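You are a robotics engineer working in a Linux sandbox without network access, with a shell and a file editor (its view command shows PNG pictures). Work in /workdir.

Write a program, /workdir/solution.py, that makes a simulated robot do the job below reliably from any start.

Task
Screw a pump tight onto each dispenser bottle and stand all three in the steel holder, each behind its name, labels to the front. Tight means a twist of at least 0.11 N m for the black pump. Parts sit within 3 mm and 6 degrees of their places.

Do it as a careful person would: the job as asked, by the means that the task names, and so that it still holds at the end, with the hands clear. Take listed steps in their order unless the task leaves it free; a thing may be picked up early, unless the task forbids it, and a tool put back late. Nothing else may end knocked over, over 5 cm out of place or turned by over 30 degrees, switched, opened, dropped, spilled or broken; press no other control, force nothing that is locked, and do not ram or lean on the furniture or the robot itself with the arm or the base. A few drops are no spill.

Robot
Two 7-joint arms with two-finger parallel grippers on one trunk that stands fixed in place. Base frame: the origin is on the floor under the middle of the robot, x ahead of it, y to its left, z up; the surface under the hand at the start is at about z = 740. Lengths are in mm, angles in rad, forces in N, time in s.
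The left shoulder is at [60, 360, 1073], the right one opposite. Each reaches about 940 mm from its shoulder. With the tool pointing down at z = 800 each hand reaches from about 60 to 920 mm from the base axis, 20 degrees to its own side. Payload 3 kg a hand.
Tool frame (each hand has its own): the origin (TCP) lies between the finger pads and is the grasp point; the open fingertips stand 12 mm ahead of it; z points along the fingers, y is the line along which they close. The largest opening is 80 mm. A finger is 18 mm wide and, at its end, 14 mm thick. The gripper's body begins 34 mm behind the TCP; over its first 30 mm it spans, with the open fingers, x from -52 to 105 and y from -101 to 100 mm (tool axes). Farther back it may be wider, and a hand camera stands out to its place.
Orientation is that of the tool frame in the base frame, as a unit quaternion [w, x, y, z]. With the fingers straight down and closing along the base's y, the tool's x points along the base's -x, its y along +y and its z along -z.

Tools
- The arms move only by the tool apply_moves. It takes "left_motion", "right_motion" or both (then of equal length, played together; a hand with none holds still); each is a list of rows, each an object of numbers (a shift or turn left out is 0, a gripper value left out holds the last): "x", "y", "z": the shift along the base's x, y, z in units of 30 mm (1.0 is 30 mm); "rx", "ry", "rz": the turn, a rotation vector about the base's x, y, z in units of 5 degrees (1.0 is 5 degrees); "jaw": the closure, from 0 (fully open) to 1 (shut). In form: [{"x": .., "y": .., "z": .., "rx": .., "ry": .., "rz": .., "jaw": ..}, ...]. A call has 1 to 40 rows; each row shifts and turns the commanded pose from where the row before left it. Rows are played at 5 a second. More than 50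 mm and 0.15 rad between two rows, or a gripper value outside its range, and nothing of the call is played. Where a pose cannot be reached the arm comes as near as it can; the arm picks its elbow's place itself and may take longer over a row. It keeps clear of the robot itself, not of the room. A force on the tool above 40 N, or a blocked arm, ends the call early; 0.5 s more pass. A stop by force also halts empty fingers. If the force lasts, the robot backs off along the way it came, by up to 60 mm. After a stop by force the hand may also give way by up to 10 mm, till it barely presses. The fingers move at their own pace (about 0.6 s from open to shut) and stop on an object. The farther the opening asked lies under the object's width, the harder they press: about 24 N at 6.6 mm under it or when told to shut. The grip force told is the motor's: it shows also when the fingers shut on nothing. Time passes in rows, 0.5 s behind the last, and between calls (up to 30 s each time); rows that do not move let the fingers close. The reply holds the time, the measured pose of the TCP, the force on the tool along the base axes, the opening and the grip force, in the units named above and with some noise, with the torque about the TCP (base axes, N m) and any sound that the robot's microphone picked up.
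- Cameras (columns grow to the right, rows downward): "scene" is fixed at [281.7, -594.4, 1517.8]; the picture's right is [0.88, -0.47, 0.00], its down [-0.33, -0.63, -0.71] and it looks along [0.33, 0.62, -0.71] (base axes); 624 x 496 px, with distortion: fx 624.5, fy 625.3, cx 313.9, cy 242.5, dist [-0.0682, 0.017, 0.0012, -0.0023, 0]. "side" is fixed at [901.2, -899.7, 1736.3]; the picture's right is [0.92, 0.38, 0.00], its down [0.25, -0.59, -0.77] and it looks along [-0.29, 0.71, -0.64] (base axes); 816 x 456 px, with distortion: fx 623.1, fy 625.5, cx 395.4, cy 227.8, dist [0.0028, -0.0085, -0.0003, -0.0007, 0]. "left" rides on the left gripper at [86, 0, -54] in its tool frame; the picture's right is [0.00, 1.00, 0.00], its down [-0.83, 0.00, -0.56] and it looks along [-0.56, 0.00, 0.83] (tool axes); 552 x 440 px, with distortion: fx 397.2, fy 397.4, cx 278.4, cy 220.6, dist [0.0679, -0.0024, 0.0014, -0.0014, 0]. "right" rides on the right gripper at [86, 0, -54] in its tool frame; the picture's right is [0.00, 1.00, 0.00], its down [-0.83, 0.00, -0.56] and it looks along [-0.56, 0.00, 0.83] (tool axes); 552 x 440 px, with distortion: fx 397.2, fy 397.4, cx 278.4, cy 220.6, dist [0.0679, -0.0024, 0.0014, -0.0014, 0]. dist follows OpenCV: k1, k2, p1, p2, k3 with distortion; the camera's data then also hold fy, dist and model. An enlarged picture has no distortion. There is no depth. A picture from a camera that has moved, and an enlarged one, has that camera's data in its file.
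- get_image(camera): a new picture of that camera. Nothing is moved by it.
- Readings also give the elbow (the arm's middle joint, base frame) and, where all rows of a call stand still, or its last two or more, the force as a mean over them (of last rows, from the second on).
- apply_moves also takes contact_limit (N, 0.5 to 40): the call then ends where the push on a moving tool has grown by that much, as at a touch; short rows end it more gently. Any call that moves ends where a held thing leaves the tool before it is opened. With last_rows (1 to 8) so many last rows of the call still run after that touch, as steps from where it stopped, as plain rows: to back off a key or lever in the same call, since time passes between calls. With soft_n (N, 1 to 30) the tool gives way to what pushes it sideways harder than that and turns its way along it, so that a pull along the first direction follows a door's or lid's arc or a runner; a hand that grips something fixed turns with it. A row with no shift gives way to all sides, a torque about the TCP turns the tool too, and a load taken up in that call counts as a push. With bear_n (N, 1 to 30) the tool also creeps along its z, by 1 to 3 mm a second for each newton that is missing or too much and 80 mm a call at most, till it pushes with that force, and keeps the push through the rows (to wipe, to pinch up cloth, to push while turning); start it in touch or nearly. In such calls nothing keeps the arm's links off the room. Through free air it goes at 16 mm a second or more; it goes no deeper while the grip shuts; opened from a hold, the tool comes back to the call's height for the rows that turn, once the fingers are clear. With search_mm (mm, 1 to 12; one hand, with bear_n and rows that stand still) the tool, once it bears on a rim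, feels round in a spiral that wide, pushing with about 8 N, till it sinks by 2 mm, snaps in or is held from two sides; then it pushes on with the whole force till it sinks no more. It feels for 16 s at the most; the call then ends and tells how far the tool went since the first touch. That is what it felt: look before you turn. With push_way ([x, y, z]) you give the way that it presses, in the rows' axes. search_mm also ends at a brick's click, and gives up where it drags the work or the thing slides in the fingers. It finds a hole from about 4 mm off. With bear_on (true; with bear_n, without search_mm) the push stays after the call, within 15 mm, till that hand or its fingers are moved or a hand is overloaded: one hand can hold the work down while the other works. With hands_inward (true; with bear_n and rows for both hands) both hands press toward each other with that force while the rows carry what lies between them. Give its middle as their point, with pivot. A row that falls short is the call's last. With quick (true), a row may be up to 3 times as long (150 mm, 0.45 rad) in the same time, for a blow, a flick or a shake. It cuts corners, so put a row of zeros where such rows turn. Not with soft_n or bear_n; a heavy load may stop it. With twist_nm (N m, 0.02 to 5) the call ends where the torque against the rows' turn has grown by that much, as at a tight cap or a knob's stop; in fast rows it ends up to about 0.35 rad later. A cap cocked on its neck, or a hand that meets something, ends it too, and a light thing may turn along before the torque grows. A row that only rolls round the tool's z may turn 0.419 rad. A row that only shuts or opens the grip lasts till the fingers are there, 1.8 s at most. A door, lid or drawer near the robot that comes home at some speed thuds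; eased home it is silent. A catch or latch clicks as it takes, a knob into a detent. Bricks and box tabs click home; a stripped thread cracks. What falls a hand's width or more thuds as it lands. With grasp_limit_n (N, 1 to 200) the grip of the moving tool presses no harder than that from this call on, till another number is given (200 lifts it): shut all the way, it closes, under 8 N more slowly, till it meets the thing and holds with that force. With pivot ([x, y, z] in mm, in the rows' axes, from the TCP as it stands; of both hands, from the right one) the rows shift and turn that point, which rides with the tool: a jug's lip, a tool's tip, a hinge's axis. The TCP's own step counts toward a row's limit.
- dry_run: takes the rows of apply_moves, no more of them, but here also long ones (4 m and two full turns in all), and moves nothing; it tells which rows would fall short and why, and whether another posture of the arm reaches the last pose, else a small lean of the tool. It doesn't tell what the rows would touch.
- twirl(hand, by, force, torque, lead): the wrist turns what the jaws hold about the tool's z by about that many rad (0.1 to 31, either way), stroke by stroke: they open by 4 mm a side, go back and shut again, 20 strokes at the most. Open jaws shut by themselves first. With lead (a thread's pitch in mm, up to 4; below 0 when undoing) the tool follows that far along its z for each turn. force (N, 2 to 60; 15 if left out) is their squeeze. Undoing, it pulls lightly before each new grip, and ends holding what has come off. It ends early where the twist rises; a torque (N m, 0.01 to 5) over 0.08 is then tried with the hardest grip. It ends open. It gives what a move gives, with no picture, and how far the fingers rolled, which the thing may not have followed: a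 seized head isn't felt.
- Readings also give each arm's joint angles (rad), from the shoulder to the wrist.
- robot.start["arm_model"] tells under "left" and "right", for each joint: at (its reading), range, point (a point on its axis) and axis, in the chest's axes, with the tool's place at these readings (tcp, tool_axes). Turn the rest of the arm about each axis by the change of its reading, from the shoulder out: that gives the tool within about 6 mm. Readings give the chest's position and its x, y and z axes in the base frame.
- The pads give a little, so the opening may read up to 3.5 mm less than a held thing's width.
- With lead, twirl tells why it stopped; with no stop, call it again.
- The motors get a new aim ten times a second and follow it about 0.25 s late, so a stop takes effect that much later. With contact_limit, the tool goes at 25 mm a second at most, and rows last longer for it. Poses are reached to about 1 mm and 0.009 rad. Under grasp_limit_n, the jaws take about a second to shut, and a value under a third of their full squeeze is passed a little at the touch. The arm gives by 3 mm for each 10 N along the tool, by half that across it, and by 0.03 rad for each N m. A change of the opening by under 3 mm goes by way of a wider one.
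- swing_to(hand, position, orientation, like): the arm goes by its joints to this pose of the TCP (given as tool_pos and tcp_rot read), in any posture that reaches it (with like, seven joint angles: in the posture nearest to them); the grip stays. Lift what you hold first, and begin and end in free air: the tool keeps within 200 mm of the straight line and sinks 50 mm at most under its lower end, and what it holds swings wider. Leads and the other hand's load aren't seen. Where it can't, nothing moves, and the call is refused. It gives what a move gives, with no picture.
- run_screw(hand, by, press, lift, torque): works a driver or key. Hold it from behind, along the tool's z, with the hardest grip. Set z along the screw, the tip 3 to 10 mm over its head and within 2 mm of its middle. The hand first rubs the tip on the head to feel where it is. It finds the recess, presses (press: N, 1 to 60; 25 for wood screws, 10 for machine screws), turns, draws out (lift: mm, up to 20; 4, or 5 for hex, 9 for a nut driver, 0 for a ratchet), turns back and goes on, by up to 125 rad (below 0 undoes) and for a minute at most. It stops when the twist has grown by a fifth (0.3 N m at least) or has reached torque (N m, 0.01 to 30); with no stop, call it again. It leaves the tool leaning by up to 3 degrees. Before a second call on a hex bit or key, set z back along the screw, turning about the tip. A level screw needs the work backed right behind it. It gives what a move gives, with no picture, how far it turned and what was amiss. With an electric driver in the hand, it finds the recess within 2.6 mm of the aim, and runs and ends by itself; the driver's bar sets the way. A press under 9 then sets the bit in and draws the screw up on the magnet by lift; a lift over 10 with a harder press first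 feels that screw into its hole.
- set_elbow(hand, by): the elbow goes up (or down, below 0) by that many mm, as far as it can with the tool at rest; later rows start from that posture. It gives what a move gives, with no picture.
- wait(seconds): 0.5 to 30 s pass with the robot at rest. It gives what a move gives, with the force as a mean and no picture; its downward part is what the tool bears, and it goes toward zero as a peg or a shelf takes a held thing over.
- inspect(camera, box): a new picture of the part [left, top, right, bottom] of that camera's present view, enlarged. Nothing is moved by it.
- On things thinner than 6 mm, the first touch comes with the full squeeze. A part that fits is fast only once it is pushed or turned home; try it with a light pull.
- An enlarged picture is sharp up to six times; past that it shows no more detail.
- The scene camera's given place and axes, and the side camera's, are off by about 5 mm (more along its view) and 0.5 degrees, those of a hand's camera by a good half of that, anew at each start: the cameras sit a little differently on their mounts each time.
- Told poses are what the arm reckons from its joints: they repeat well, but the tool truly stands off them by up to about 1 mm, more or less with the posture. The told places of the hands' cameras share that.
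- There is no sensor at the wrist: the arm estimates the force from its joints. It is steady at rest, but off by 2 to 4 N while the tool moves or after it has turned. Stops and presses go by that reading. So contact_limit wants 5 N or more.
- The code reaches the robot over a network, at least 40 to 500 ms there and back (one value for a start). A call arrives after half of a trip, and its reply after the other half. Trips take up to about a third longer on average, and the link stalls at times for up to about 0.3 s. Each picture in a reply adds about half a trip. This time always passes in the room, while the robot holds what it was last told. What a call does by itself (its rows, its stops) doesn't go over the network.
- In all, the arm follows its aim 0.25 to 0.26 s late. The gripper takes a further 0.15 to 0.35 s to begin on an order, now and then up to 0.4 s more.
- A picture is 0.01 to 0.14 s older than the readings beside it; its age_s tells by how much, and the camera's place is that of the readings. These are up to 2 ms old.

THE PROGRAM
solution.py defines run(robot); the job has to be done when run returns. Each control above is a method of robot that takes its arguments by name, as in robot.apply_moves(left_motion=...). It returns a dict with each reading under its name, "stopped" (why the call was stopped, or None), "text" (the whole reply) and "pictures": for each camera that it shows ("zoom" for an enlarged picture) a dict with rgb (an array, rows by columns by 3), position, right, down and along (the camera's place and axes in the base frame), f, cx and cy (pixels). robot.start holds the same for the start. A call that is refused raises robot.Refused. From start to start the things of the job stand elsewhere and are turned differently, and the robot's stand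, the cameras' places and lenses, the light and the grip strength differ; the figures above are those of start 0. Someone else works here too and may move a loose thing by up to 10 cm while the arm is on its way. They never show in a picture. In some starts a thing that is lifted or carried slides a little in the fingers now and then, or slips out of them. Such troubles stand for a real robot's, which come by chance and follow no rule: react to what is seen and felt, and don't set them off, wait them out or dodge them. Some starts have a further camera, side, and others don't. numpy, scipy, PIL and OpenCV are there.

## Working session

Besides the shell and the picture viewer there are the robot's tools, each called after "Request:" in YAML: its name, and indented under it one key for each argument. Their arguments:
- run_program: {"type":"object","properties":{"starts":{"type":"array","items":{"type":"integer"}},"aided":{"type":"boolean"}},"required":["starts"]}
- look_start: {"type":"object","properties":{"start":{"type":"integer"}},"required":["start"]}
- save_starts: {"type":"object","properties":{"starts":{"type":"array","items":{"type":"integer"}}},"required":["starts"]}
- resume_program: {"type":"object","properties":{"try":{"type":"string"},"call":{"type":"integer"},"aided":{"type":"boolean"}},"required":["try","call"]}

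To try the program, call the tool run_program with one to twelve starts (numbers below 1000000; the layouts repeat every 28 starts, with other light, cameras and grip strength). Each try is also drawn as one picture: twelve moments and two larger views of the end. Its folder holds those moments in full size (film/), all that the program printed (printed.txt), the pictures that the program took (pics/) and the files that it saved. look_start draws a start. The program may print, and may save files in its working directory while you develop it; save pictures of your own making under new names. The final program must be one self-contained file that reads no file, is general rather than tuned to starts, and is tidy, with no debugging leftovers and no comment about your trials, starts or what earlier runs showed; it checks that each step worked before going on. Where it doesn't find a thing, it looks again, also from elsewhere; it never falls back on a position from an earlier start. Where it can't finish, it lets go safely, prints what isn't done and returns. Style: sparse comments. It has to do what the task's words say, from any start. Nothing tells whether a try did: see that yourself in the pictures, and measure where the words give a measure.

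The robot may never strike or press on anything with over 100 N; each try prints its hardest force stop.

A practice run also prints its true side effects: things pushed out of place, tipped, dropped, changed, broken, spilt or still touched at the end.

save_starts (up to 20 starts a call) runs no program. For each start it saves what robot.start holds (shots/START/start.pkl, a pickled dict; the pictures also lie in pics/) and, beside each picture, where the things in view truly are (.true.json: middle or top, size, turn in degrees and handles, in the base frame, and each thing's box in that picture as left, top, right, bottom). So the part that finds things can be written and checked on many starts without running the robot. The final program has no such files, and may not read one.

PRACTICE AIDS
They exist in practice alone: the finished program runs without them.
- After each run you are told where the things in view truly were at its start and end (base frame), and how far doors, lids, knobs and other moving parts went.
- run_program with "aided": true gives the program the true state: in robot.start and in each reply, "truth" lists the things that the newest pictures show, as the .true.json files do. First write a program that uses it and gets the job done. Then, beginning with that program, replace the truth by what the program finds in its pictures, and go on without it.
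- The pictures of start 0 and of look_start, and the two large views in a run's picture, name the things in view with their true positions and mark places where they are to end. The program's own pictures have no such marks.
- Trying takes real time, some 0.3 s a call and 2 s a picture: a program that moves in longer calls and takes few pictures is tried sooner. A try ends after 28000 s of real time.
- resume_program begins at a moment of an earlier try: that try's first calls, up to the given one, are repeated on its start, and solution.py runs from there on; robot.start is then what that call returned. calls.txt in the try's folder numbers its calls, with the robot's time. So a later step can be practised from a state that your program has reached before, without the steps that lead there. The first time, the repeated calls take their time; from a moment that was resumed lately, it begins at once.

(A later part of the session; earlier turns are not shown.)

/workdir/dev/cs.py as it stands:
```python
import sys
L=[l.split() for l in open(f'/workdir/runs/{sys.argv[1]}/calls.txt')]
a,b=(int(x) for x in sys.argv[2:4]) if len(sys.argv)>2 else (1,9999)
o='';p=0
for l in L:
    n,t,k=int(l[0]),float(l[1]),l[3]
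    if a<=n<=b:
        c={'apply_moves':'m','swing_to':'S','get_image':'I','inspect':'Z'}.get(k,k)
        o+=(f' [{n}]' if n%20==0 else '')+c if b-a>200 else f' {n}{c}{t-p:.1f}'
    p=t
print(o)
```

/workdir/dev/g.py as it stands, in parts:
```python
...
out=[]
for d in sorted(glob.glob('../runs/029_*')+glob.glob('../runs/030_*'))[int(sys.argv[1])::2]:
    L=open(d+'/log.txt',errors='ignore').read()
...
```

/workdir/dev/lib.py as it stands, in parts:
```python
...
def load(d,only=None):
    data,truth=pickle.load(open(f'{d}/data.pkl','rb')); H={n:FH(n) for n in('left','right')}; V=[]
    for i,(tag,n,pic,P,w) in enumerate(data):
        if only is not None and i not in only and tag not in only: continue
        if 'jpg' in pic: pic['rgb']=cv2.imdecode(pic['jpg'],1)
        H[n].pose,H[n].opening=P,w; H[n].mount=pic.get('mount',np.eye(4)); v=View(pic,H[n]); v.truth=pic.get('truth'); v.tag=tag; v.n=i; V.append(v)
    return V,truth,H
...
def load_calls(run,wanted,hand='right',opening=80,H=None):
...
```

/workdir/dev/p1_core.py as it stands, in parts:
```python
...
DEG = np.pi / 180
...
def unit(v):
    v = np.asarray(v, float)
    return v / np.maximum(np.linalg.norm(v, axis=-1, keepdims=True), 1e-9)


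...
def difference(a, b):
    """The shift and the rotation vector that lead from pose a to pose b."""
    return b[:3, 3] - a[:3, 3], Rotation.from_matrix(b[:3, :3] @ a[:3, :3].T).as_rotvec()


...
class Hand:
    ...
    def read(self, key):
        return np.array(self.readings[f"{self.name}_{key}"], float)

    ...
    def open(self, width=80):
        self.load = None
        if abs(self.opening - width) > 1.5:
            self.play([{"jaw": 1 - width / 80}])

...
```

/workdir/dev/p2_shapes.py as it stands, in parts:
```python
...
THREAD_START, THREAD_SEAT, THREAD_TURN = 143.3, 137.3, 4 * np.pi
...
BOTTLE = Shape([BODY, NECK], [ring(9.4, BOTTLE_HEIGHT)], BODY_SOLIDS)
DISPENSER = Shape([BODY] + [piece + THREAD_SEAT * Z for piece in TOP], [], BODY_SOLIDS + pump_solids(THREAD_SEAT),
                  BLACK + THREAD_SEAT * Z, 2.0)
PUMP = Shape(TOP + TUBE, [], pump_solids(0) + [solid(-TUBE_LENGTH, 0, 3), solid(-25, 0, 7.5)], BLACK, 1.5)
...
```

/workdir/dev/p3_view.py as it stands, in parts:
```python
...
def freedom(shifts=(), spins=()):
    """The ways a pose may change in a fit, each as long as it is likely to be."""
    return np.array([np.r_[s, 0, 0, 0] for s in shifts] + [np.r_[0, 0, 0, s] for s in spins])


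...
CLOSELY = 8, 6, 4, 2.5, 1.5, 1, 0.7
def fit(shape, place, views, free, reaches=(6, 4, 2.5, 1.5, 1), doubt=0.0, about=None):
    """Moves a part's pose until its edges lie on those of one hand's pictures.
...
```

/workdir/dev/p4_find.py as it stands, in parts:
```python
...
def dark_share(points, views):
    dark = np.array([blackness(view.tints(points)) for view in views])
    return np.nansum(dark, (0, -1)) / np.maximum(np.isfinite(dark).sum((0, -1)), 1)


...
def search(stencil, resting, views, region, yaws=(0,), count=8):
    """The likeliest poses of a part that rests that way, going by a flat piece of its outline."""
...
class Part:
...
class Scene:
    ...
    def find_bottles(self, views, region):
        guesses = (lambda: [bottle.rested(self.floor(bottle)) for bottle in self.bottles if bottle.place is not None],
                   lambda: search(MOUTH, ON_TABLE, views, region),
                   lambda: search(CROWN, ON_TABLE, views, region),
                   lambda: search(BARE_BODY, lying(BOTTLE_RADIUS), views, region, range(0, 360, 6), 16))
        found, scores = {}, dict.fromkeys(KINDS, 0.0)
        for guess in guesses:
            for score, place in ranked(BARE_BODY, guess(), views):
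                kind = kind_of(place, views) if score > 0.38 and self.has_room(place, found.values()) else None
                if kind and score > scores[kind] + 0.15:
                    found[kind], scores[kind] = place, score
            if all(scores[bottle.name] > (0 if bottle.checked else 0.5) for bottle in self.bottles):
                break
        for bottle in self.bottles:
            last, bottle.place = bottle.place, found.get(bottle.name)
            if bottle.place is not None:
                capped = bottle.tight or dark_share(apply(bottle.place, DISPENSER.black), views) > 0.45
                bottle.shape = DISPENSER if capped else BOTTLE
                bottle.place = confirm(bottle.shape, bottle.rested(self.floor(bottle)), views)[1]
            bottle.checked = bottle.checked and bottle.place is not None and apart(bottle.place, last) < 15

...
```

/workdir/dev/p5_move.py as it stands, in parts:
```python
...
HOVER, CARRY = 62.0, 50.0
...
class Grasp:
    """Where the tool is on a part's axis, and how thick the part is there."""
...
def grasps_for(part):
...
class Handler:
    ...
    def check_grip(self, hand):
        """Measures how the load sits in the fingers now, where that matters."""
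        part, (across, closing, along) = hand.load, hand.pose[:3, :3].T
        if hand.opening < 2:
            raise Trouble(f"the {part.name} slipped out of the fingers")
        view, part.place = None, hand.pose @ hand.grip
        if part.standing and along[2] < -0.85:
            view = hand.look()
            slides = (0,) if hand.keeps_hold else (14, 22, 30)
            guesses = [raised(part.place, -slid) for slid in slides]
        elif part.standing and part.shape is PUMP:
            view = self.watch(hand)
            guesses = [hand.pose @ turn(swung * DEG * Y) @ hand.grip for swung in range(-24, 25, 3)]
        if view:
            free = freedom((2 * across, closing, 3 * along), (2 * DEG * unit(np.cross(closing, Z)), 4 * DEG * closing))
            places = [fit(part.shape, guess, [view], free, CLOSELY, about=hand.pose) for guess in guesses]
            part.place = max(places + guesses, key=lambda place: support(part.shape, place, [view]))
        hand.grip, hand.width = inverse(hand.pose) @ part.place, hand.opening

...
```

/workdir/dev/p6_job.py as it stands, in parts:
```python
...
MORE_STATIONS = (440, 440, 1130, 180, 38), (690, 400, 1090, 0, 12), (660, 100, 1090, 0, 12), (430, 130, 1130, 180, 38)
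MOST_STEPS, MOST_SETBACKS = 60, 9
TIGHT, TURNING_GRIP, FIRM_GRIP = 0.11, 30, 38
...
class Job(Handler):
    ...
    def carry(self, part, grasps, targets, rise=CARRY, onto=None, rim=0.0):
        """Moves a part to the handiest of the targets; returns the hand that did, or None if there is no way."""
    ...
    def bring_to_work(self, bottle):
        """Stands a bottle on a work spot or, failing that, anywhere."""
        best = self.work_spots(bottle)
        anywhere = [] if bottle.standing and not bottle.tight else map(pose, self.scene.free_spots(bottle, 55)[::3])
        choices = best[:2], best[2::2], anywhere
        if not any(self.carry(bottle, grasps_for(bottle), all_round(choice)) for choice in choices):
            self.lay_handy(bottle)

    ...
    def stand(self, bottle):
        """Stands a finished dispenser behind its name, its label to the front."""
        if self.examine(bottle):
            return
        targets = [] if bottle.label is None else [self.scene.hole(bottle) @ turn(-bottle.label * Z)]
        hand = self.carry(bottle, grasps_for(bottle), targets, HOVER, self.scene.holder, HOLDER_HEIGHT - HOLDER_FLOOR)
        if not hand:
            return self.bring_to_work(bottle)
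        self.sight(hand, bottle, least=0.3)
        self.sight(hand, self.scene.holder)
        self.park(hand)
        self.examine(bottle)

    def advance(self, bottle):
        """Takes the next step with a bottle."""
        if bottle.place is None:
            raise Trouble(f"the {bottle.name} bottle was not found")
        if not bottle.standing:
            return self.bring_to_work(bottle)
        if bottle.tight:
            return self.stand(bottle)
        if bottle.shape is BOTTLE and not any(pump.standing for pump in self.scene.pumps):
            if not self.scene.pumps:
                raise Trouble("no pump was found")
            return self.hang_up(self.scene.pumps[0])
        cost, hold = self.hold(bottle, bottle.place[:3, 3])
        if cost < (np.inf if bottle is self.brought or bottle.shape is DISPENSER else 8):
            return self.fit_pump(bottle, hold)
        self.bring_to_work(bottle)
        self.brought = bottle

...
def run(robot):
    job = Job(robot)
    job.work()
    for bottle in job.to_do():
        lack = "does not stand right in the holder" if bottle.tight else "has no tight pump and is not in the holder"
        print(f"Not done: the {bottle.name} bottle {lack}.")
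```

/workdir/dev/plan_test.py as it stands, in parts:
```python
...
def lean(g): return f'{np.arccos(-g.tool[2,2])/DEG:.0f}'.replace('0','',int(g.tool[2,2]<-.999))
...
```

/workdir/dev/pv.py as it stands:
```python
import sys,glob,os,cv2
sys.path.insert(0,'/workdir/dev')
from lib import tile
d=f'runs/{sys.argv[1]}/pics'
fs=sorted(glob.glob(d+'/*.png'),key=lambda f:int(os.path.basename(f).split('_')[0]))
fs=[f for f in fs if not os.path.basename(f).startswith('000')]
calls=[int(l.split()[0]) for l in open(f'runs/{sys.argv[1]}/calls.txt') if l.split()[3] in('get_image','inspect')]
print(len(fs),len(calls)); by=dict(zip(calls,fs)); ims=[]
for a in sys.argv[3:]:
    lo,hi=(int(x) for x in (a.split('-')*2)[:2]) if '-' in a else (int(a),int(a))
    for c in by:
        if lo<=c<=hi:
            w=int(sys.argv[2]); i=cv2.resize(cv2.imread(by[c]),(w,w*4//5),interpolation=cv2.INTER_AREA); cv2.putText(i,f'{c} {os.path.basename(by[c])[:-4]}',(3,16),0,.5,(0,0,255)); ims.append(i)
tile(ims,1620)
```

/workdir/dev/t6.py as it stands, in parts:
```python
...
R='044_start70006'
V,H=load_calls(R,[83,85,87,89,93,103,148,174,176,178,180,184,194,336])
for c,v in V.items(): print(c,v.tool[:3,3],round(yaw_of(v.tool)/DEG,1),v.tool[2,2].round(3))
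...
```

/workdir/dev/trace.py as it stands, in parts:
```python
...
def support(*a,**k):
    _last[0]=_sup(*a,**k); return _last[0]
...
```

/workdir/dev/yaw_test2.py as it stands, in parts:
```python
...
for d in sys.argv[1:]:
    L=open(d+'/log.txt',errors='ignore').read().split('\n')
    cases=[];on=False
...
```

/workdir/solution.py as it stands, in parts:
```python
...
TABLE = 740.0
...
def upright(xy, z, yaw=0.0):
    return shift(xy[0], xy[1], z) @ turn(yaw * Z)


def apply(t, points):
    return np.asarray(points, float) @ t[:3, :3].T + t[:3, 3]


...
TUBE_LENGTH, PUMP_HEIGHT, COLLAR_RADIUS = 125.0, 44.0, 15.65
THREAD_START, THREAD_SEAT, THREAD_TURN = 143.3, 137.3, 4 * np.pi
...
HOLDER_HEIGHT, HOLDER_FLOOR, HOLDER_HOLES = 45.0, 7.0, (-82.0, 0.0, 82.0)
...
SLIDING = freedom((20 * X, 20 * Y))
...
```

```bash
cd /workdir && export OMP_NUM_THREADS=1 OPENBLAS_NUM_THREADS=1 && sed -i 's/83,85,87,89/84,86,88,90/g; s/93,103/94,103/g' dev/t6.py && python dev/t6.py | tail -17
```

```text
180 [459.67 116.05 936.6 ] 146.1 -1.0
184 [ 406.2   -58.9  1059.87] -106.8 -0.951
194 [458.44 117.24 975.33] -106.7 -1.0
336 [457.38 112.81 961.14] -69.1 -1.0
round [459.17 123.51 740.  ] [np.float64(0.9), np.float64(0.94), np.float64(0.93), np.float64(0.92)] [ 2.21 -2.33  0.23]
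94 [458.9  124.94 740.  ] 0.6659184864589146
103 [458.05 123.29 740.  ] 0.9042165655838815
148 [454.97 129.08 740.  ] 0.3175893164811994
174 [458.63 116.79 740.  ] 0.9128569843613099
194 [457.32 116.3  740.  ] 0.8631703499971964
336 [454.39 123.62 740.  ] 0.48510236538309426
108 [487.57  12.83 952.87] -173.98335067379963 [489.02  13.32 875.  ] -87.42755336998871
118 [ 457.22  124.38 1052.51] -35.097826928056286 [ 0.  0. -1.]
[-1.47  0.8  -0.83  2.73  3.78  0.01] 0.74788755 0.7898311
199 [452.66 -39.95 953.95] 161.14774030599528 [453.18 -41.05 875.  ] -110.04102566653644
208 [ 456.59  117.1  1052.96] -35.61349690925107 [-0.01  0.01 -1.  ]
[-1.11  0.43 -1.43  2.31  3.46  0.01] 0.770019 0.78689253
```

View /workdir/dev/m.jpg

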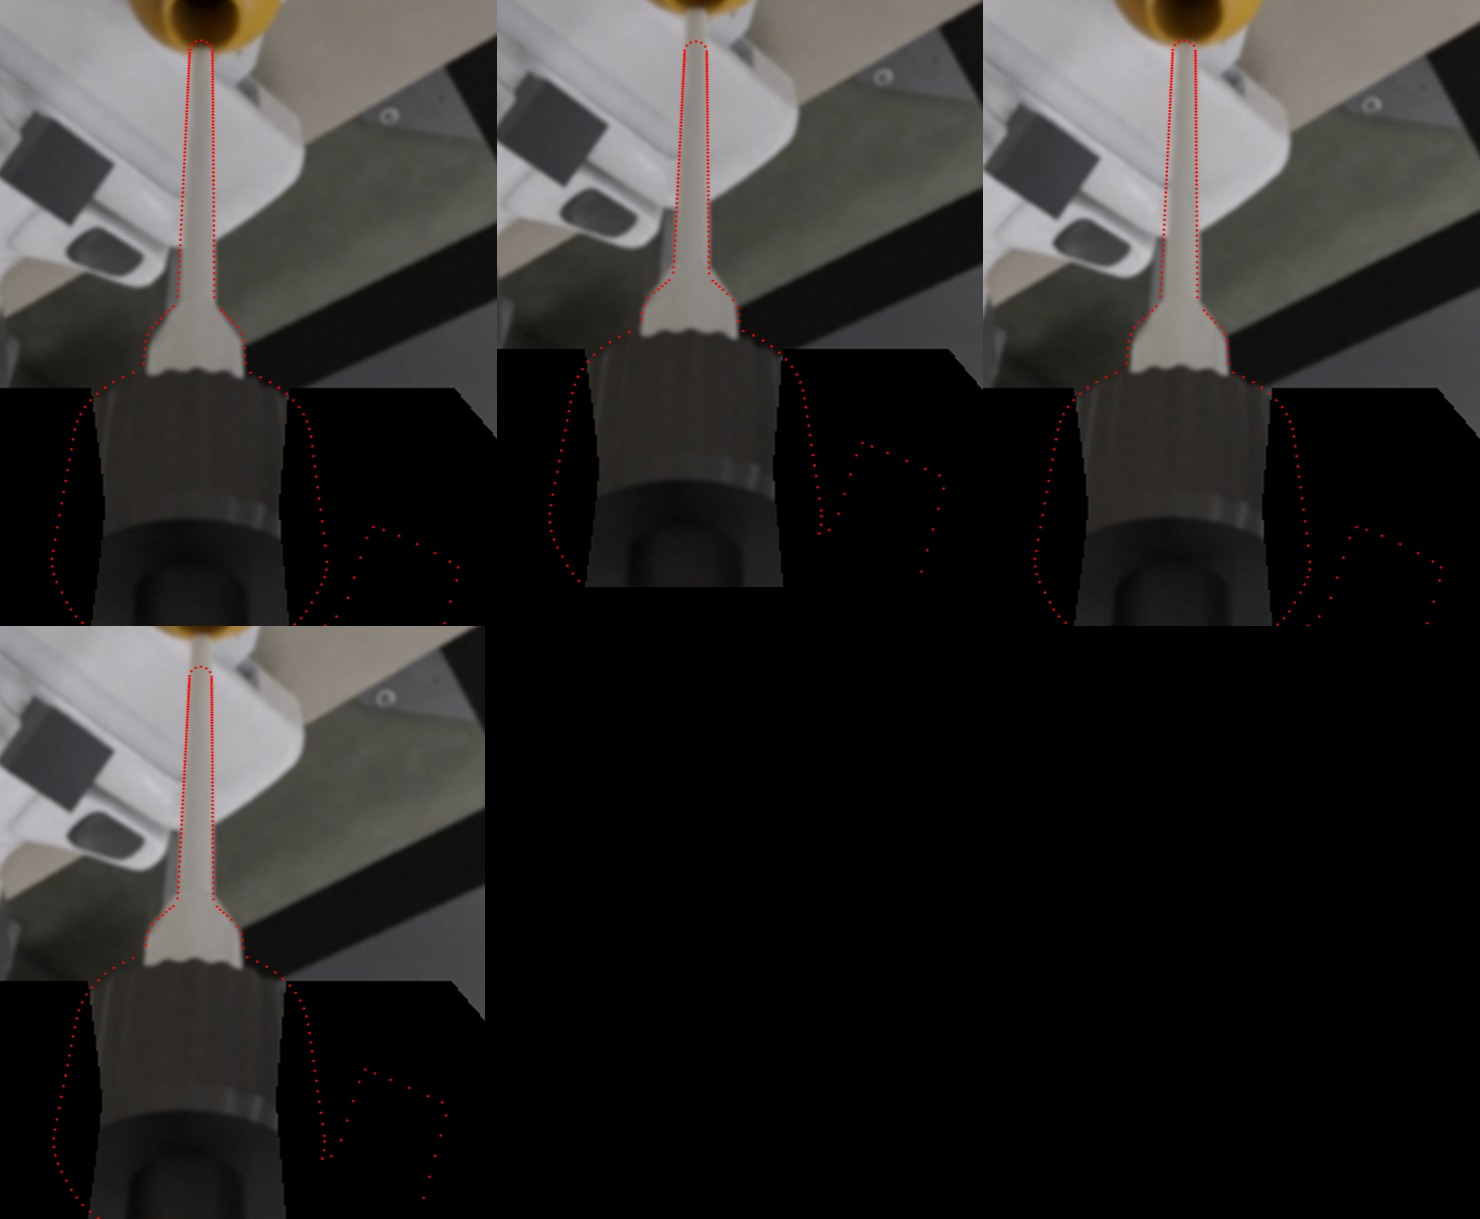

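```bash
cd /workdir && export OMP_NUM_THREADS=1 OPENBLAS_NUM_THREADS=1 && cat > dev/grip_test.py <<'E'
import re,sys
sys.path.insert(0,'/workdir/dev')
from lib import *
rows=[]
for d in sorted(glob.glob('runs/040_*')+glob.glob('runs/030_*')+glob.glob('runs/029_*')):
    L=open(d+'/log.txt',errors='ignore').read().split('\n'); cases=[]; G=None
    for i,l in enumerate(L):
        m=re.search(r'plan=> \[.,G\(z(\d+) yaw([-\d]+) lean([-\d]+)',l)
        if m: G=[int(x) for x in m.groups()]
        m=re.search(r'check_grip=> #\d+ v(\d+) grip\(.*?\) (\S+?)\(.* w([\d.]+)',l.replace('shower ','shower'))
        if m and G and abs(G[2])<30:
            landed=sum('landed' in x for x in L[i+1:i+4]); cases.append((int(m[1]),m[2],float(m[3]),G,landed))
    V,_,H=load(d,{c[0] for c in cases}); V={v.n:v for v in V}
    for n,name,w,G,landed in cases:
        v=V[n]; shape=PUMP if name=='pump' else DISPENSER if '*' in name else BOTTLE
        h={id(PUMP):12.5,id(DISPENSER):12.5+THREAD_SEAT,id(BOTTLE):118+abs(G[2])/6}[id(shape)]
        gs=[v.tool@inverse(Grasp(h,30,G[1],l).tool) for l in (0,12,-12,24,-24)]; guess=max(gs,key=lambda g:g[2,2])
        across,closing,along=v.tool[:3,:3].T
        free=freedom((2*across,closing,3*along),(2*DEG*unit(np.cross(closing,Z)),4*DEG*closing))
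        Q=fit(shape,guess,[v],free,CLOSELY,about=v.tool); S=fit(shape,guess,[v],free[:4],CLOSELY,about=v.tool)
        N=fit(shape,guess,[v],free,CLOSELY[3:],about=v.tool)
        f=lambda P:(difference(guess,P)[1]@closing/DEG,difference(guess,P)[0][2],support(shape,P,[v]))
        rows.append(('P' if shape is PUMP else 'D' if shape is DISPENSER else 'B',d[-5:],n,w,landed,support(shape,guess,[v]),*f(Q),*f(S),*f(N)))
for k in 'PDB':
    r=[x for x in rows if x[0]==k]; print(k,len(r),'tilt pct',np.percentile([abs(x[6]) for x in r],(50,80,90,100)),'near',np.percentile([abs(x[12]) for x in r],(50,80,90,100)))
    for x in r:
        if abs(x[6])>1.5 or abs(x[7])>2.5 or x[4] and k=='P': print('  %s %s v%d w%.1f landed%d guess %.2f | full t%.1f z%.1f %.2f | stiff t%.1f z%.1f %.2f | near t%.1f z%.1f %.2f'%x)
E
time python dev/grip_test.py
```

```text
P 118 tilt pct [0.3  0.56 0.71 6.58] near [0.29 0.56 0.79 6.68]
  P rt119 v36 w30.6 landed1 guess 0.62 | full t-0.3 z0.0 0.84 | stiff t0.0 z-0.1 0.83 | near t-0.3 z0.0 0.84
  P rt119 v158 w30.4 landed1 guess 0.60 | full t-0.1 z0.8 0.72 | stiff t-0.0 z0.7 0.72 | near t-0.1 z0.8 0.72
  P rt120 v37 w30.3 landed1 guess 0.67 | full t-0.2 z1.1 0.80 | stiff t0.0 z0.9 0.79 | near t-0.3 z1.1 0.79
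  P rt120 v90 w30.6 landed1 guess 0.88 | full t-3.6 z0.3 0.87 | stiff t-0.0 z0.1 0.87 | near t-3.1 z0.3 0.89
  P rt120 v152 w30.3 landed1 guess 0.83 | full t-0.2 z1.1 0.85 | stiff t-0.0 z1.0 0.85 | near t-0.2 z1.1 0.85
  P rt122 v29 w30.6 landed1 guess 0.71 | full t-0.6 z0.6 0.74 | stiff t0.0 z0.2 0.72 | near t-0.6 z0.6 0.74
  P rt122 v80 w30.3 landed1 guess 0.62 | full t-0.6 z0.2 0.69 | stiff t-0.0 z0.7 0.64 | near t-0.5 z-0.1 0.67
  P rt124 v27 w30.2 landed1 guess 0.83 | full t-0.3 z1.0 0.90 | stiff t0.0 z0.8 0.89 | near t-0.3 z1.0 0.90
  P rt124 v79 w30.2 landed1 guess 0.77 | full t-0.1 z1.2 0.83 | stiff t0.0 z1.1 0.82 | near t-0.1 z1.2 0.82
  P rt124 v140 w30.2 landed1 guess 0.55 | full t-0.6 z1.5 0.82 | stiff t-0.0 z1.4 0.80 | near t-0.6 z1.5 0.82
  P rt125 v36 w30.1 landed1 guess 0.66 | full t-0.6 z1.5 0.74 | stiff t0.0 z1.4 0.73 | near t-0.6 z1.4 0.74
  P rt125 v87 w30.1 landed1 guess 0.75 | full t-0.5 z1.0 0.76 | stiff t-0.0 z0.7 0.76 | near t-0.5 z1.0 0.77
  P rt125 v148 w30.4 landed1 guess 0.71 | full t-0.0 z0.1 0.88 | stiff t-0.0 z0.1 0.88 | near t-0.0 z0.1 0.89
  P rt126 v37 w30.4 landed1 guess 0.84 | full t0.0 z0.5 0.82 | stiff t0.0 z0.5 0.83 | near t0.0 z0.5 0.82
  P rt126 v89 w30.2 landed1 guess 0.85 | full t-0.6 z0.5 0.90 | stiff t0.0 z0.3 0.87 | near t-0.6 z0.5 0.90
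  P rt126 v169 w30.4 landed1 guess 0.74 | full t-0.1 z0.2 0.83 | stiff t0.0 z0.1 0.83 | near t-0.1 z0.2 0.83
  P rt127 v36 w30.5 landed1 guess 0.61 | full t-0.3 z0.9 0.64 | stiff t0.0 z0.8 0.63 | near t-0.3 z0.9 0.64
  P rt127 v88 w30.5 landed1 guess 0.72 | full t-0.5 z-0.0 0.72 | stiff t0.0 z-0.2 0.71 | near t-0.5 z-0.1 0.73
  P rt127 v123 w4.5 landed0 guess 0.01 | full t6.6 z0.8 0.75 | stiff t0.0 z-0.0 0.19 | near t6.7 z0.6 0.76
  P rt127 v159 w30.5 landed1 guess 0.75 | full t-0.2 z-0.3 0.75 | stiff t-0.0 z-0.4 0.74 | near t-0.2 z-0.3 0.75
  P rt128 v36 w30.2 landed1 guess 0.86 | full t-0.1 z0.7 0.86 | stiff t-0.0 z0.5 0.85 | near t-0.1 z0.7 0.86
  P rt128 v88 w30.2 landed1 guess 0.85 | full t-0.3 z0.8 0.86 | stiff t0.0 z-0.2 0.85 | near t-0.3 z0.8 0.86
  P rt128 v149 w30.2 landed1 guess 0.72 | full t-0.2 z-0.1 0.80 | stiff t-0.0 z-1.0 0.81 | near t-0.2 z-0.1 0.80
  P rt129 v27 w30.3 landed1 guess 0.75 | full t0.1 z0.1 0.76 | stiff t0.0 z0.1 0.75 | near t0.1 z0.1 0.76
  P rt129 v78 w30.3 landed1 guess 0.77 | full t-0.3 z0.8 0.77 | stiff t-0.0 z0.7 0.76 | near t-0.2 z0.8 0.77
  P rt130 v37 w30.4 landed1 guess 0.78 | full t-0.5 z1.0 0.83 | stiff t0.0 z0.7 0.83 | near t-0.6 z1.0 0.83
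  P rt130 v88 w30.4 landed1 guess 0.87 | full t0.2 z-0.1 0.89 | stiff t0.0 z0.0 0.90 | near t0.2 z-0.1 0.89
  P rt130 v150 w30.4 landed1 guess 0.91 | full t0.3 z0.2 0.92 | stiff t0.0 z0.5 0.93 | near t0.3 z0.3 0.92
  P rt132 v37 w30.2 landed1 guess 0.59 | full t-0.7 z-0.4 0.62 | stiff t-0.0 z-1.1 0.59 | near t-0.7 z-0.4 0.62
  P rt132 v88 w30.2 landed1 guess 0.63 | full t0.1 z1.0 0.78 | stiff t-0.0 z1.1 0.78 | near t0.1 z1.0 0.78
  P rt132 v140 w30.0 landed1 guess 0.71 | full t-0.1 z1.3 0.80 | stiff t-0.0 z1.2 0.80 | near t-0.1 z1.3 0.80
  P rt133 v45 w30.5 landed1 guess 0.67 | full t-1.1 z-2.8 0.80 | stiff t0.0 z-2.9 0.75 | near t-1.1 z-2.7 0.80
  P rt133 v131 w4.6 landed0 guess 0.70 | full t2.6 z0.4 0.77 | stiff t-0.0 z0.3 0.78 | near t2.5 z0.4 0.77
  P rt280 v36 w30.3 landed1 guess 0.81 | full t-0.5 z1.4 0.85 | stiff t-0.0 z1.2 0.84 | near t-0.5 z1.4 0.85
  P rt280 v89 w30.6 landed1 guess 0.81 | full t-0.3 z0.9 0.89 | stiff t0.0 z0.7 0.88 | near t-0.4 z0.9 0.89
  P rt280 v151 w30.3 landed1 guess 0.80 | full t-0.4 z1.3 0.88 | stiff t0.0 z0.9 0.87 | near t-0.4 z1.2 0.88
  P rt281 v36 w30.6 landed1 guess 0.72 | full t-0.1 z0.7 0.68 | stiff t-0.0 z0.7 0.69 | near t-0.1 z0.7 0.68
  P rt281 v88 w30.6 landed1 guess 0.68 | full t-0.6 z1.0 0.65 | stiff t-0.0 z0.8 0.63 | near t-0.6 z0.9 0.65
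  P rt281 v139 w30.2 landed1 guess 0.77 | full t-0.3 z0.5 0.77 | stiff t0.0 z0.4 0.76 | near t-0.3 z0.5 0.77
  P rt282 v44 w30.3 landed1 guess 0.69 | full t0.4 z-0.6 0.68 | stiff t-0.0 z0.1 0.69 | near t0.4 z-0.6 0.68
  P rt282 v115 w30.3 landed1 guess 0.82 | full t-0.2 z1.1 0.85 | stiff t0.0 z0.8 0.85 | near t-0.2 z1.1 0.85
  P rt282 v185 w4.2 landed0 guess 0.20 | full t-2.4 z1.0 0.31 | stiff t-0.0 z0.5 0.24 | near t-1.6 z-1.0 0.21
  P rt282 v221 w30.3 landed1 guess 0.72 | full t0.1 z-0.9 0.75 | stiff t0.0 z-0.6 0.75 | near t0.1 z-0.9 0.75
  P rt283 v36 w30.6 landed1 guess 0.46 | full t-0.5 z0.7 0.74 | stiff t-0.0 z-0.1 0.73 | near t-0.5 z0.7 0.74
  P rt283 v87 w30.3 landed1 guess 0.78 | full t-0.7 z1.0 0.89 | stiff t0.0 z0.7 0.87 | near t-0.7 z1.0 0.89
  P rt283 v148 w30.6 landed1 guess 0.71 | full t0.1 z-1.2 0.67 | stiff t0.0 z-1.1 0.67 | near t0.1 z-1.2 0.67
  P rt284 v26 w30.2 landed1 guess 0.82 | full t0.0 z1.5 0.82 | stiff t0.0 z1.5 0.82 | near t0.2 z1.5 0.81
  P rt284 v156 w30.4 landed1 guess 0.77 | full t-0.5 z0.5 0.84 | stiff t-0.0 z0.4 0.81 | near t-0.5 z0.5 0.84
  P rt285 v89 w30.4 landed1 guess 0.83 | full t-0.6 z-0.2 0.85 | stiff t-0.0 z-0.4 0.83 | near t-0.6 z-0.2 0.85
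  P rt285 v169 w30.0 landed1 guess 0.93 | full t0.0 z0.5 0.93 | stiff t0.0 z0.5 0.93 | near t0.0 z0.5 0.93
  P rt289 v26 w30.3 landed1 guess 0.67 | full t-0.4 z1.6 0.73 | stiff t-0.0 z1.4 0.72 | near t-0.4 z1.6 0.73
  P rt289 v89 w30.3 landed1 guess 0.70 | full t-0.5 z1.6 0.85 | stiff t-0.0 z1.4 0.85 | near t-0.5 z1.6 0.85
  P rt289 v151 w30.3 landed1 guess 0.66 | full t-0.3 z0.4 0.74 | stiff t0.0 z-0.0 0.74 | near t-0.3 z0.4 0.74
  P rt291 v79 w30.2 landed1 guess 0.58 | full t-0.4 z-3.4 0.71 | stiff t0.0 z-3.7 0.71 | near t-0.4 z-3.4 0.71
  P rt291 v141 w30.4 landed1 guess 0.75 | full t-0.1 z-0.4 0.75 | stiff t-0.0 z-0.8 0.74 | near t-0.1 z-0.4 0.74
  P rt303 v26 w30.5 landed1 guess 0.81 | full t0.1 z-0.2 0.82 | stiff t-0.0 z-0.1 0.82 | near t0.1 z-0.2 0.82
  P rt303 v78 w30.5 landed1 guess 0.72 | full t-0.3 z0.8 0.84 | stiff t0.0 z0.2 0.84 | near t-0.3 z0.8 0.84
  P rt303 v140 w30.5 landed1 guess 0.59 | full t-1.2 z-0.8 0.65 | stiff t-0.0 z-1.0 0.63 | near t-0.9 z-1.0 0.66
  P rt304 v36 w30.2 landed1 guess 0.48 | full t0.3 z-2.7 0.64 | stiff t0.0 z-2.5 0.64 | near t0.3 z-2.7 0.64
  P rt304 v88 w30.2 landed1 guess 0.62 | full t-0.2 z0.9 0.60 | stiff t-0.0 z-0.1 0.61 | near t-0.3 z0.9 0.60
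  P rt305 v90 w30.4 landed1 guess 0.83 | full t-0.5 z0.8 0.87 | stiff t-0.0 z0.5 0.86 | near t-0.4 z0.8 0.87
  P rt305 v142 w30.4 landed1 guess 0.92 | full t-0.4 z1.1 0.93 | stiff t-0.0 z0.8 0.92 | near t-0.4 z1.1 0.93
  P rt307 v26 w30.4 landed1 guess 0.73 | full t-0.1 z-0.5 0.74 | stiff t0.0 z-0.8 0.73 | near t-0.1 z-0.5 0.74
  P rt307 v78 w30.5 landed1 guess 0.72 | full t-0.1 z-0.5 0.77 | stiff t-0.0 z-0.9 0.77 | near t-0.1 z-0.5 0.76
  P rt307 v128 w30.4 landed1 guess 0.73 | full t-0.2 z-0.1 0.74 | stiff t0.0 z-0.3 0.74 | near t-0.2 z-0.1 0.74
  P 42002 v46 w30.3 landed1 guess 0.70 | full t-0.6 z1.7 0.84 | stiff t0.0 z1.3 0.84 | near t-0.7 z1.8 0.84
  P 42002 v97 w30.3 landed1 guess 0.91 | full t-0.2 z0.6 0.90 | stiff t-0.0 z0.6 0.89 | near t-0.2 z0.6 0.90
  P 42002 v132 w4.2 landed0 guess 0.33 | full t-2.9 z0.9 0.48 | stiff t-0.0 z1.2 0.48 | near t-2.4 z-0.7 0.46
  P 42002 v168 w30.0 landed1 guess 0.76 | full t-0.1 z0.8 0.69 | stiff t-0.0 z0.7 0.69 | near t-0.1 z0.8 0.69
  P 42007 v88 w30.3 landed1 guess 0.76 | full t-0.1 z0.8 0.83 | stiff t0.0 z0.7 0.84 | near t-0.1 z0.8 0.83
  P 42009 v26 w30.2 landed1 guess 0.62 | full t-0.1 z1.4 0.62 | stiff t0.0 z1.3 0.62 | near t-0.1 z1.4 0.62
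  P 42009 v79 w30.2 landed1 guess 0.71 | full t-0.2 z-3.6 0.79 | stiff t0.0 z-3.8 0.78 | near t0.6 z-0.3 0.71
  P 42009 v141 w30.2 landed1 guess 0.70 | full t-0.4 z-3.3 0.81 | stiff t-0.0 z-3.5 0.79 | near t-0.1 z-1.0 0.73
  P 42012 v27 w30.2 landed1 guess 0.87 | full t-0.4 z0.6 0.86 | stiff t-0.0 z0.5 0.85 | near t-0.4 z0.6 0.86
  P 42012 v79 w30.5 landed1 guess 0.65 | full t-0.5 z0.3 0.88 | stiff t-0.0 z0.2 0.87 | near t-0.5 z0.3 0.88
  P 42012 v141 w30.2 landed1 guess 0.80 | full t-0.3 z0.3 0.82 | stiff t0.0 z-0.2 0.82 | near t-0.3 z0.2 0.82
  P 42014 v46 w30.2 landed1 guess 0.67 | full t0.1 z-1.4 0.75 | stiff t0.0 z-1.1 0.74 | near t0.1 z-1.3 0.75
  P 42014 v98 w30.2 landed1 guess 0.71 | full t-0.3 z0.5 0.86 | stiff t0.0 z0.1 0.85 | near t-0.3 z0.5 0.86
  P 42015 v36 w30.4 landed1 guess 0.65 | full t-0.4 z1.1 0.67 | stiff t0.0 z1.0 0.67 | near t-0.4 z1.2 0.67
  P 42015 v88 w30.4 landed1 guess 0.85 | full t-0.4 z0.7 0.87 | stiff t0.0 z0.1 0.87 | near t-0.4 z0.7 0.87
  P 42015 v159 w30.4 landed1 guess 0.81 | full t-0.1 z-0.3 0.85 | stiff t0.0 z-0.5 0.86 | near t-0.1 z-0.3 0.86
  P 42016 v36 w30.3 landed1 guess 0.69 | full t-0.0 z0.3 0.74 | stiff t-0.0 z0.2 0.74 | near t-0.1 z0.3 0.74
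  P 42016 v88 w30.3 landed1 guess 0.72 | full t0.1 z-0.2 0.84 | stiff t0.0 z-0.1 0.84 | near t0.1 z-0.2 0.84
  P 42016 v165 w30.3 landed1 guess 0.36 | full t0.2 z-0.5 0.69 | stiff t-0.0 z-0.3 0.69 | near t0.2 z-0.5 0.69
  P 42021 v36 w30.3 landed1 guess 0.59 | full t-0.2 z0.5 0.74 | stiff t-0.0 z0.1 0.73 | near t-0.2 z0.5 0.74
  P 42021 v89 w30.7 landed1 guess 0.75 | full t-0.7 z-0.4 0.80 | stiff t0.0 z-1.3 0.78 | near t-0.7 z-0.4 0.80
  P 42021 v125 w4.4 landed0 guess 0.42 | full t2.7 z0.5 0.70 | stiff t0.0 z0.3 0.69 | near t1.6 z-0.3 0.69
  P 42021 v170 w30.7 landed1 guess 0.83 | full t-0.2 z-0.7 0.85 | stiff t0.0 z-0.9 0.85 | near t-0.2 z-0.8 0.85
  P 42022 v36 w30.4 landed1 guess 0.82 | full t-0.3 z0.3 0.83 | stiff t-0.0 z0.0 0.82 | near t-0.3 z0.3 0.83
  P 42022 v88 w30.2 landed1 guess 0.85 | full t-0.4 z1.2 0.87 | stiff t0.0 z0.8 0.86 | near t-0.4 z1.2 0.87
  P 42022 v122 w4.0 landed0 guess 0.70 | full t3.3 z-0.2 0.60 | stiff t0.0 z-0.5 0.59 | near t3.2 z-0.2 0.60
  P 42022 v158 w30.2 landed1 guess 0.73 | full t-0.2 z0.5 0.71 | stiff t-0.0 z0.3 0.71 | near t-0.2 z0.5 0.72
  P 42023 v26 w30.4 landed1 guess 0.76 | full t-0.3 z-0.0 0.82 | stiff t0.0 z-0.0 0.81 | near t-0.3 z-0.0 0.82
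  P 42023 v87 w30.4 landed1 guess 0.77 | full t-0.1 z-0.1 0.77 | stiff t-0.0 z-0.4 0.76 | near t-0.1 z-0.1 0.77
  P 42023 v158 w30.2 landed1 guess 0.80 | full t-0.3 z-0.7 0.81 | stiff t-0.0 z-1.1 0.81 | near t-0.2 z-0.7 0.81
  P 42024 v87 w30.4 landed1 guess 0.65 | full t-0.0 z0.7 0.73 | stiff t0.0 z0.7 0.74 | near t-0.0 z0.7 0.73
  P 42026 v36 w30.3 landed1 guess 0.80 | full t-0.3 z0.8 0.86 | stiff t-0.0 z0.5 0.85 | near t-0.3 z0.8 0.86
  P 42026 v97 w30.3 landed1 guess 0.72 | full t-0.5 z0.4 0.84 | stiff t-0.0 z-0.2 0.83 | near t-0.5 z0.4 0.84
  P 42026 v131 w4.8 landed0 guess 0.39 | full t4.5 z0.6 0.76 | stiff t-0.0 z-0.1 0.49 | near t4.4 z-0.2 0.73
  P 42026 v176 w30.3 landed1 guess 0.78 | full t-0.1 z0.0 0.80 | stiff t0.0 z-0.2 0.79 | near t-0.1 z0.0 0.80
D 110 tilt pct [0.26 0.52 0.64 0.83] near [0.26 0.52 0.64 0.83]
B 97 tilt pct [0.49 0.74 0.9  1.5 ] near [0.48 0.73 0.85 1.5 ]
  B rt126 v73 w51.3 landed0 guess 0.69 | full t-1.2 z-2.5 0.74 | stiff t-0.0 z-2.5 0.71 | near t-1.2 z-2.5 0.74
  B rt128 v133 w51.7 landed0 guess 0.69 | full t-0.5 z-3.5 0.77 | stiff t-0.0 z-2.6 0.75 | near t-0.5 z-3.5 0.77
  B rt129 v62 w51.1 landed0 guess 0.72 | full t-1.0 z-2.7 0.75 | stiff t-0.0 z-0.4 0.73 | near t-1.0 z-2.8 0.75
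  B rt282 v20 w51.6 landed1 guess 0.75 | full t0.6 z-2.5 0.75 | stiff t-0.0 z-3.7 0.77 | near t0.6 z-2.5 0.76
  B rt283 v71 w51.0 landed0 guess 0.74 | full t-0.5 z-3.2 0.76 | stiff t0.0 z-1.6 0.76 | near t-0.5 z-3.2 0.77
  B rt285 v153 w51.1 landed1 guess 0.66 | full t-0.8 z-2.7 0.72 | stiff t0.0 z-1.6 0.71 | near t-0.8 z-2.7 0.72
  B 42014 v82 w51.6 landed0 guess 0.67 | full t-0.5 z-3.0 0.69 | stiff t0.0 z-1.6 0.67 | near t-0.5 z-3.0 0.69
  B 42026 v20 w51.3 landed0 guess 0.72 | full t0.9 z-2.7 0.73 | stiff t-0.0 z-4.8 0.76 | near t-0.5 z-1.9 0.71
real	0m54.050s
user	0m48.301s
sys	0m1.620s
```

```bash
cd /workdir && export OMP_NUM_THREADS=1 OPENBLAS_NUM_THREADS=1 && python - <<'E'
import re,subprocess
L=[l.split() for l in open('runs/044_start70017/calls.txt')]
s=''.join({'apply_moves':'m','swing_to':'S','get_image':'I','inspect':'Z'}[l[3]] for l in L)
a=[m.end() for m in re.finditer('ImZ',s)]; b=[m.end() for m in re.finditer('ZZ',s)]
print(a,b,[s[k:k+16] for k in a+b])
subprocess.run(['python','dev/pv.py','044_start70017','400']+[str(k) for k in sorted(a+b)])
E
```

```text
228 228
[188, 414, 467, 520, 742, 854] [198, 752, 868] ['mmmmmmmmZZSSZmZm', 'mSSSSmmmSSmISISI', 'mSSSmmmSSmISISIS', 'mSSSSSmmmSSmISIS', 'mmmmmmmmZZSSZmZm', 'mmmmmmmmmmmmZZmS', 'SSZmZmZmZSSmISIS', 'SSZmZmZmZSSmISIS', 'mSmSISISISISSmIS']
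```

View /workdir/dev/m.jpg

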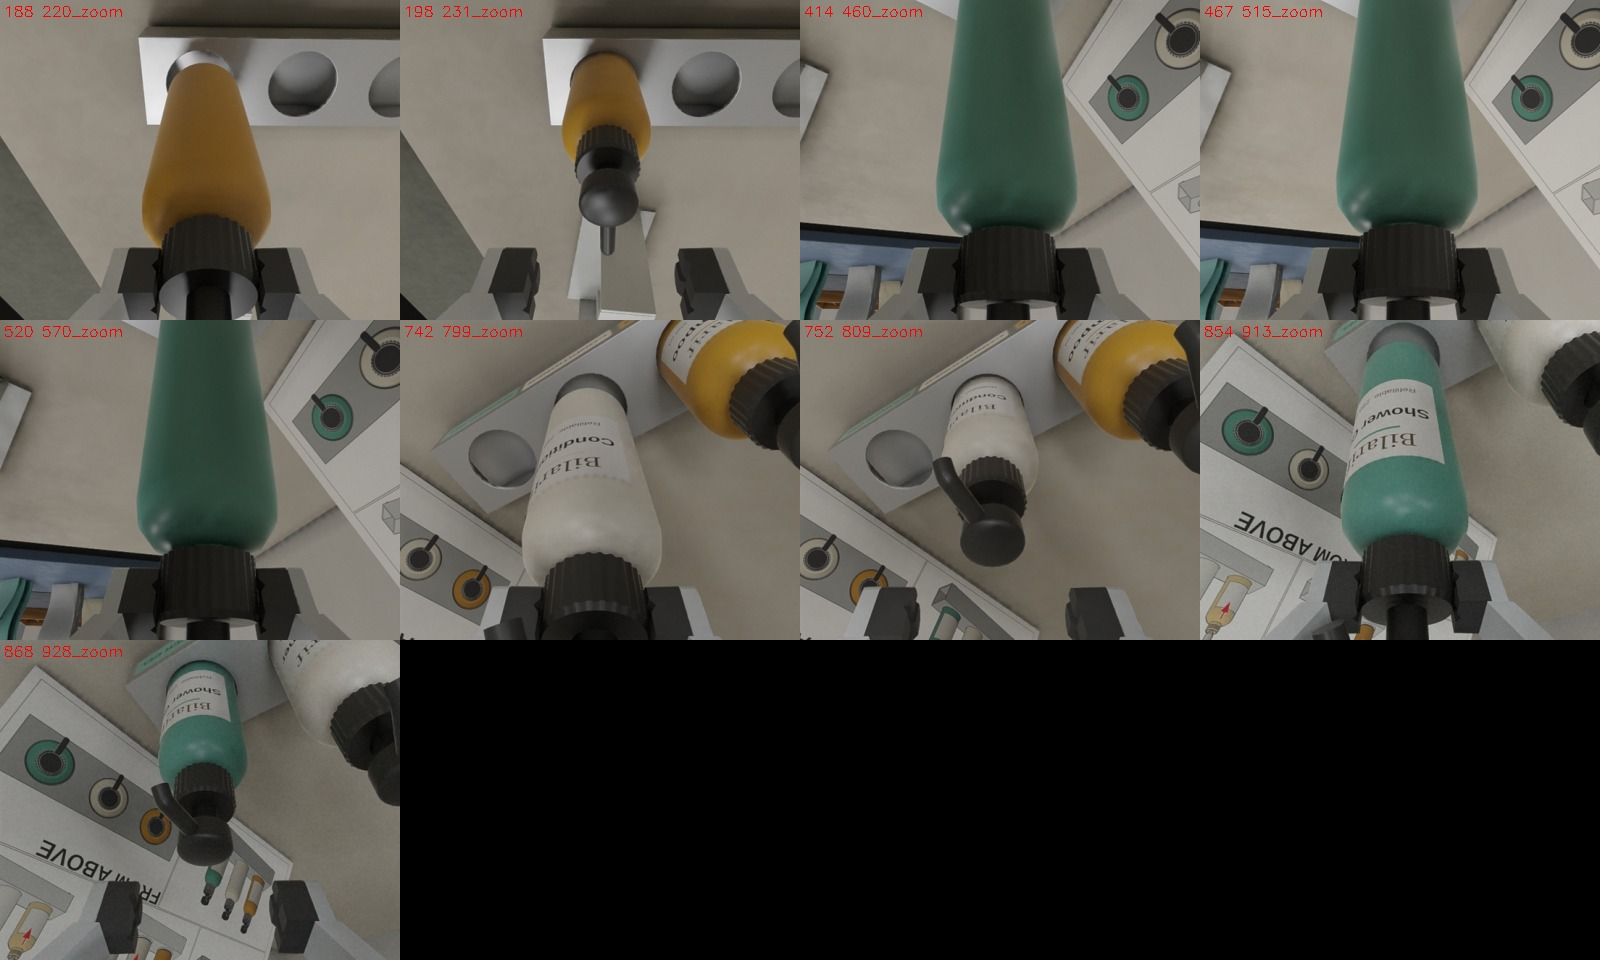

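```bash
cd /workdir && export OMP_NUM_THREADS=1 OPENBLAS_NUM_THREADS=1 && python - <<'E'
def sub(f,a,b):
    s=open(f).read(); assert s.count(a)==1,(f,a,s.count(a)); open(f,'w').write(s.replace(a,b))
sub('dev/p5_move.py','''            free = freedom((2 * across, closing, 3 * along), (2 * DEG * unit(np.cross(closing, Z)), 4 * DEG * closing))
''','''            # A part that hangs by its collar or its body doesn't swing between the pads.
            swing = 0 if view.hand is hand and hand.opening > 28 else 4 * DEG
            free = freedom((2 * across, closing, 3 * along), (2 * DEG * unit(np.cross(closing, Z)), swing * closing))
''')
sub('dev/p4_find.py','''                capped = bottle.tight or dark_share(apply(bottle.place, DISPENSER.black), views) > 0.45
''','''                capped = bottle.turned > THREAD_TURN or dark_share(apply(bottle.place, DISPENSER.black), views) > 0.45
''')
sub('dev/p6_job.py','''        if not bottle.standing:
            return self.bring_to_work(bottle)
''','''        if not bottle.standing:
            # A fall may have loosened the pump.
            bottle.tight, bottle.label = False, None
            return self.bring_to_work(bottle)
''')
sub('dev/p6_job.py','''        hand = self.carry(bottle, grasps_for(bottle), targets, HOVER, self.scene.holder, HOLDER_HEIGHT - HOLDER_FLOOR)
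''','''        # A hand that leans far toward its camera's side can't see the holder.
        grasps = [grasp for grasp in grasps_for(bottle) if grasp.tool[2, 0] > -0.3]
        hand = self.carry(bottle, grasps, targets, HOVER, self.scene.holder, HOLDER_HEIGHT - HOLDER_FLOOR)
''')
sub('dev/p6_job.py','MOST_STEPS, MOST_SETBACKS = 60, 9','MOST_STEPS, MOST_SETBACKS = 36, 9')
E
cat > dev/t7.py <<'E'
import sys
sys.path.insert(0,'/workdir/dev')
from lib import *
V,_=load_calls('044_start70017',[188,414,467,520,742,854]); print({c:round(np.arcsin(v.tool[2,0])/DEG) for c,v in V.items()})
b=Part(DISPENSER,'x',upright((0,0),TABLE)); print(len(grasps_for(b)),len([g for g in grasps_for(b) if g.tool[2,0]>-.3]))
R='044_start70006'; V,H=load_calls(R,[84,86,88,90]); vs=list(V.values()); P=upright(np.mean([v.tool[:2,3] for v in vs],0),TABLE)
for _ in range(2): P=fit(BOTTLE,P,vs,SLIDING,(10,*CLOSELY),1.0)
for g in (118,208):
    v=load_calls(R,[g],opening=30.5,H=H)[0][g]; across,closing,along=v.tool[:3,:3].T; guess=v.tool@inverse(Grasp(12.5,30.5,-60,0).tool)
    for swing in (4*DEG,0):
        Q=fit(PUMP,guess,[v],freedom((2*across,closing,3*along),(2*DEG*unit(np.cross(closing,Z)),swing*closing)),CLOSELY,about=v.tool)
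        print(g,swing,'tip off',apply(Q,-TUBE_LENGTH*Z)-apply(guess,-TUBE_LENGTH*Z))
E
python dev/t7.py; for d in runs/04[014]_*; do echo -n "$(python dev/cs.py ${d#runs/} | sed 's/ \[[0-9]*\]//g' | grep -o ISISISI | wc -l | awk '{print $1/2}') "; done; echo
grep -a -h -A3 '^stand #' runs/0{29,30,40}_*/log.txt | grep -a -o 'plan=> .*lean[-0-9]*' | sed 's/.*lean//' | sort | uniq -c
cat dev/p[0-9]_*.py > solution.py && cp solution.py dev/old/final_c.py && python -c "import solution" && awk 'length>120' solution.py
```

```text
{188: 0, 414: -24, 467: -24, 520: -24, 742: 0, 854: -12}
24 21
118 0.06981317007977318 tip off [-9.71  6.74 -0.41]
118 0 tip off [-1.72  0.23 -0.53]
208 0.06981317007977318 tip off [-8.65  5.47 -0.96]
208 0 tip off [-1.5  -0.42 -0.57]
13 12 10 10 19 12 12 13 12 12 11 14 12 11 10 11 11 10 11 11 11 10 10 9 11 10 13 117 16 10 10 12 14 11 12 15 
      1 -12
    107 0
```

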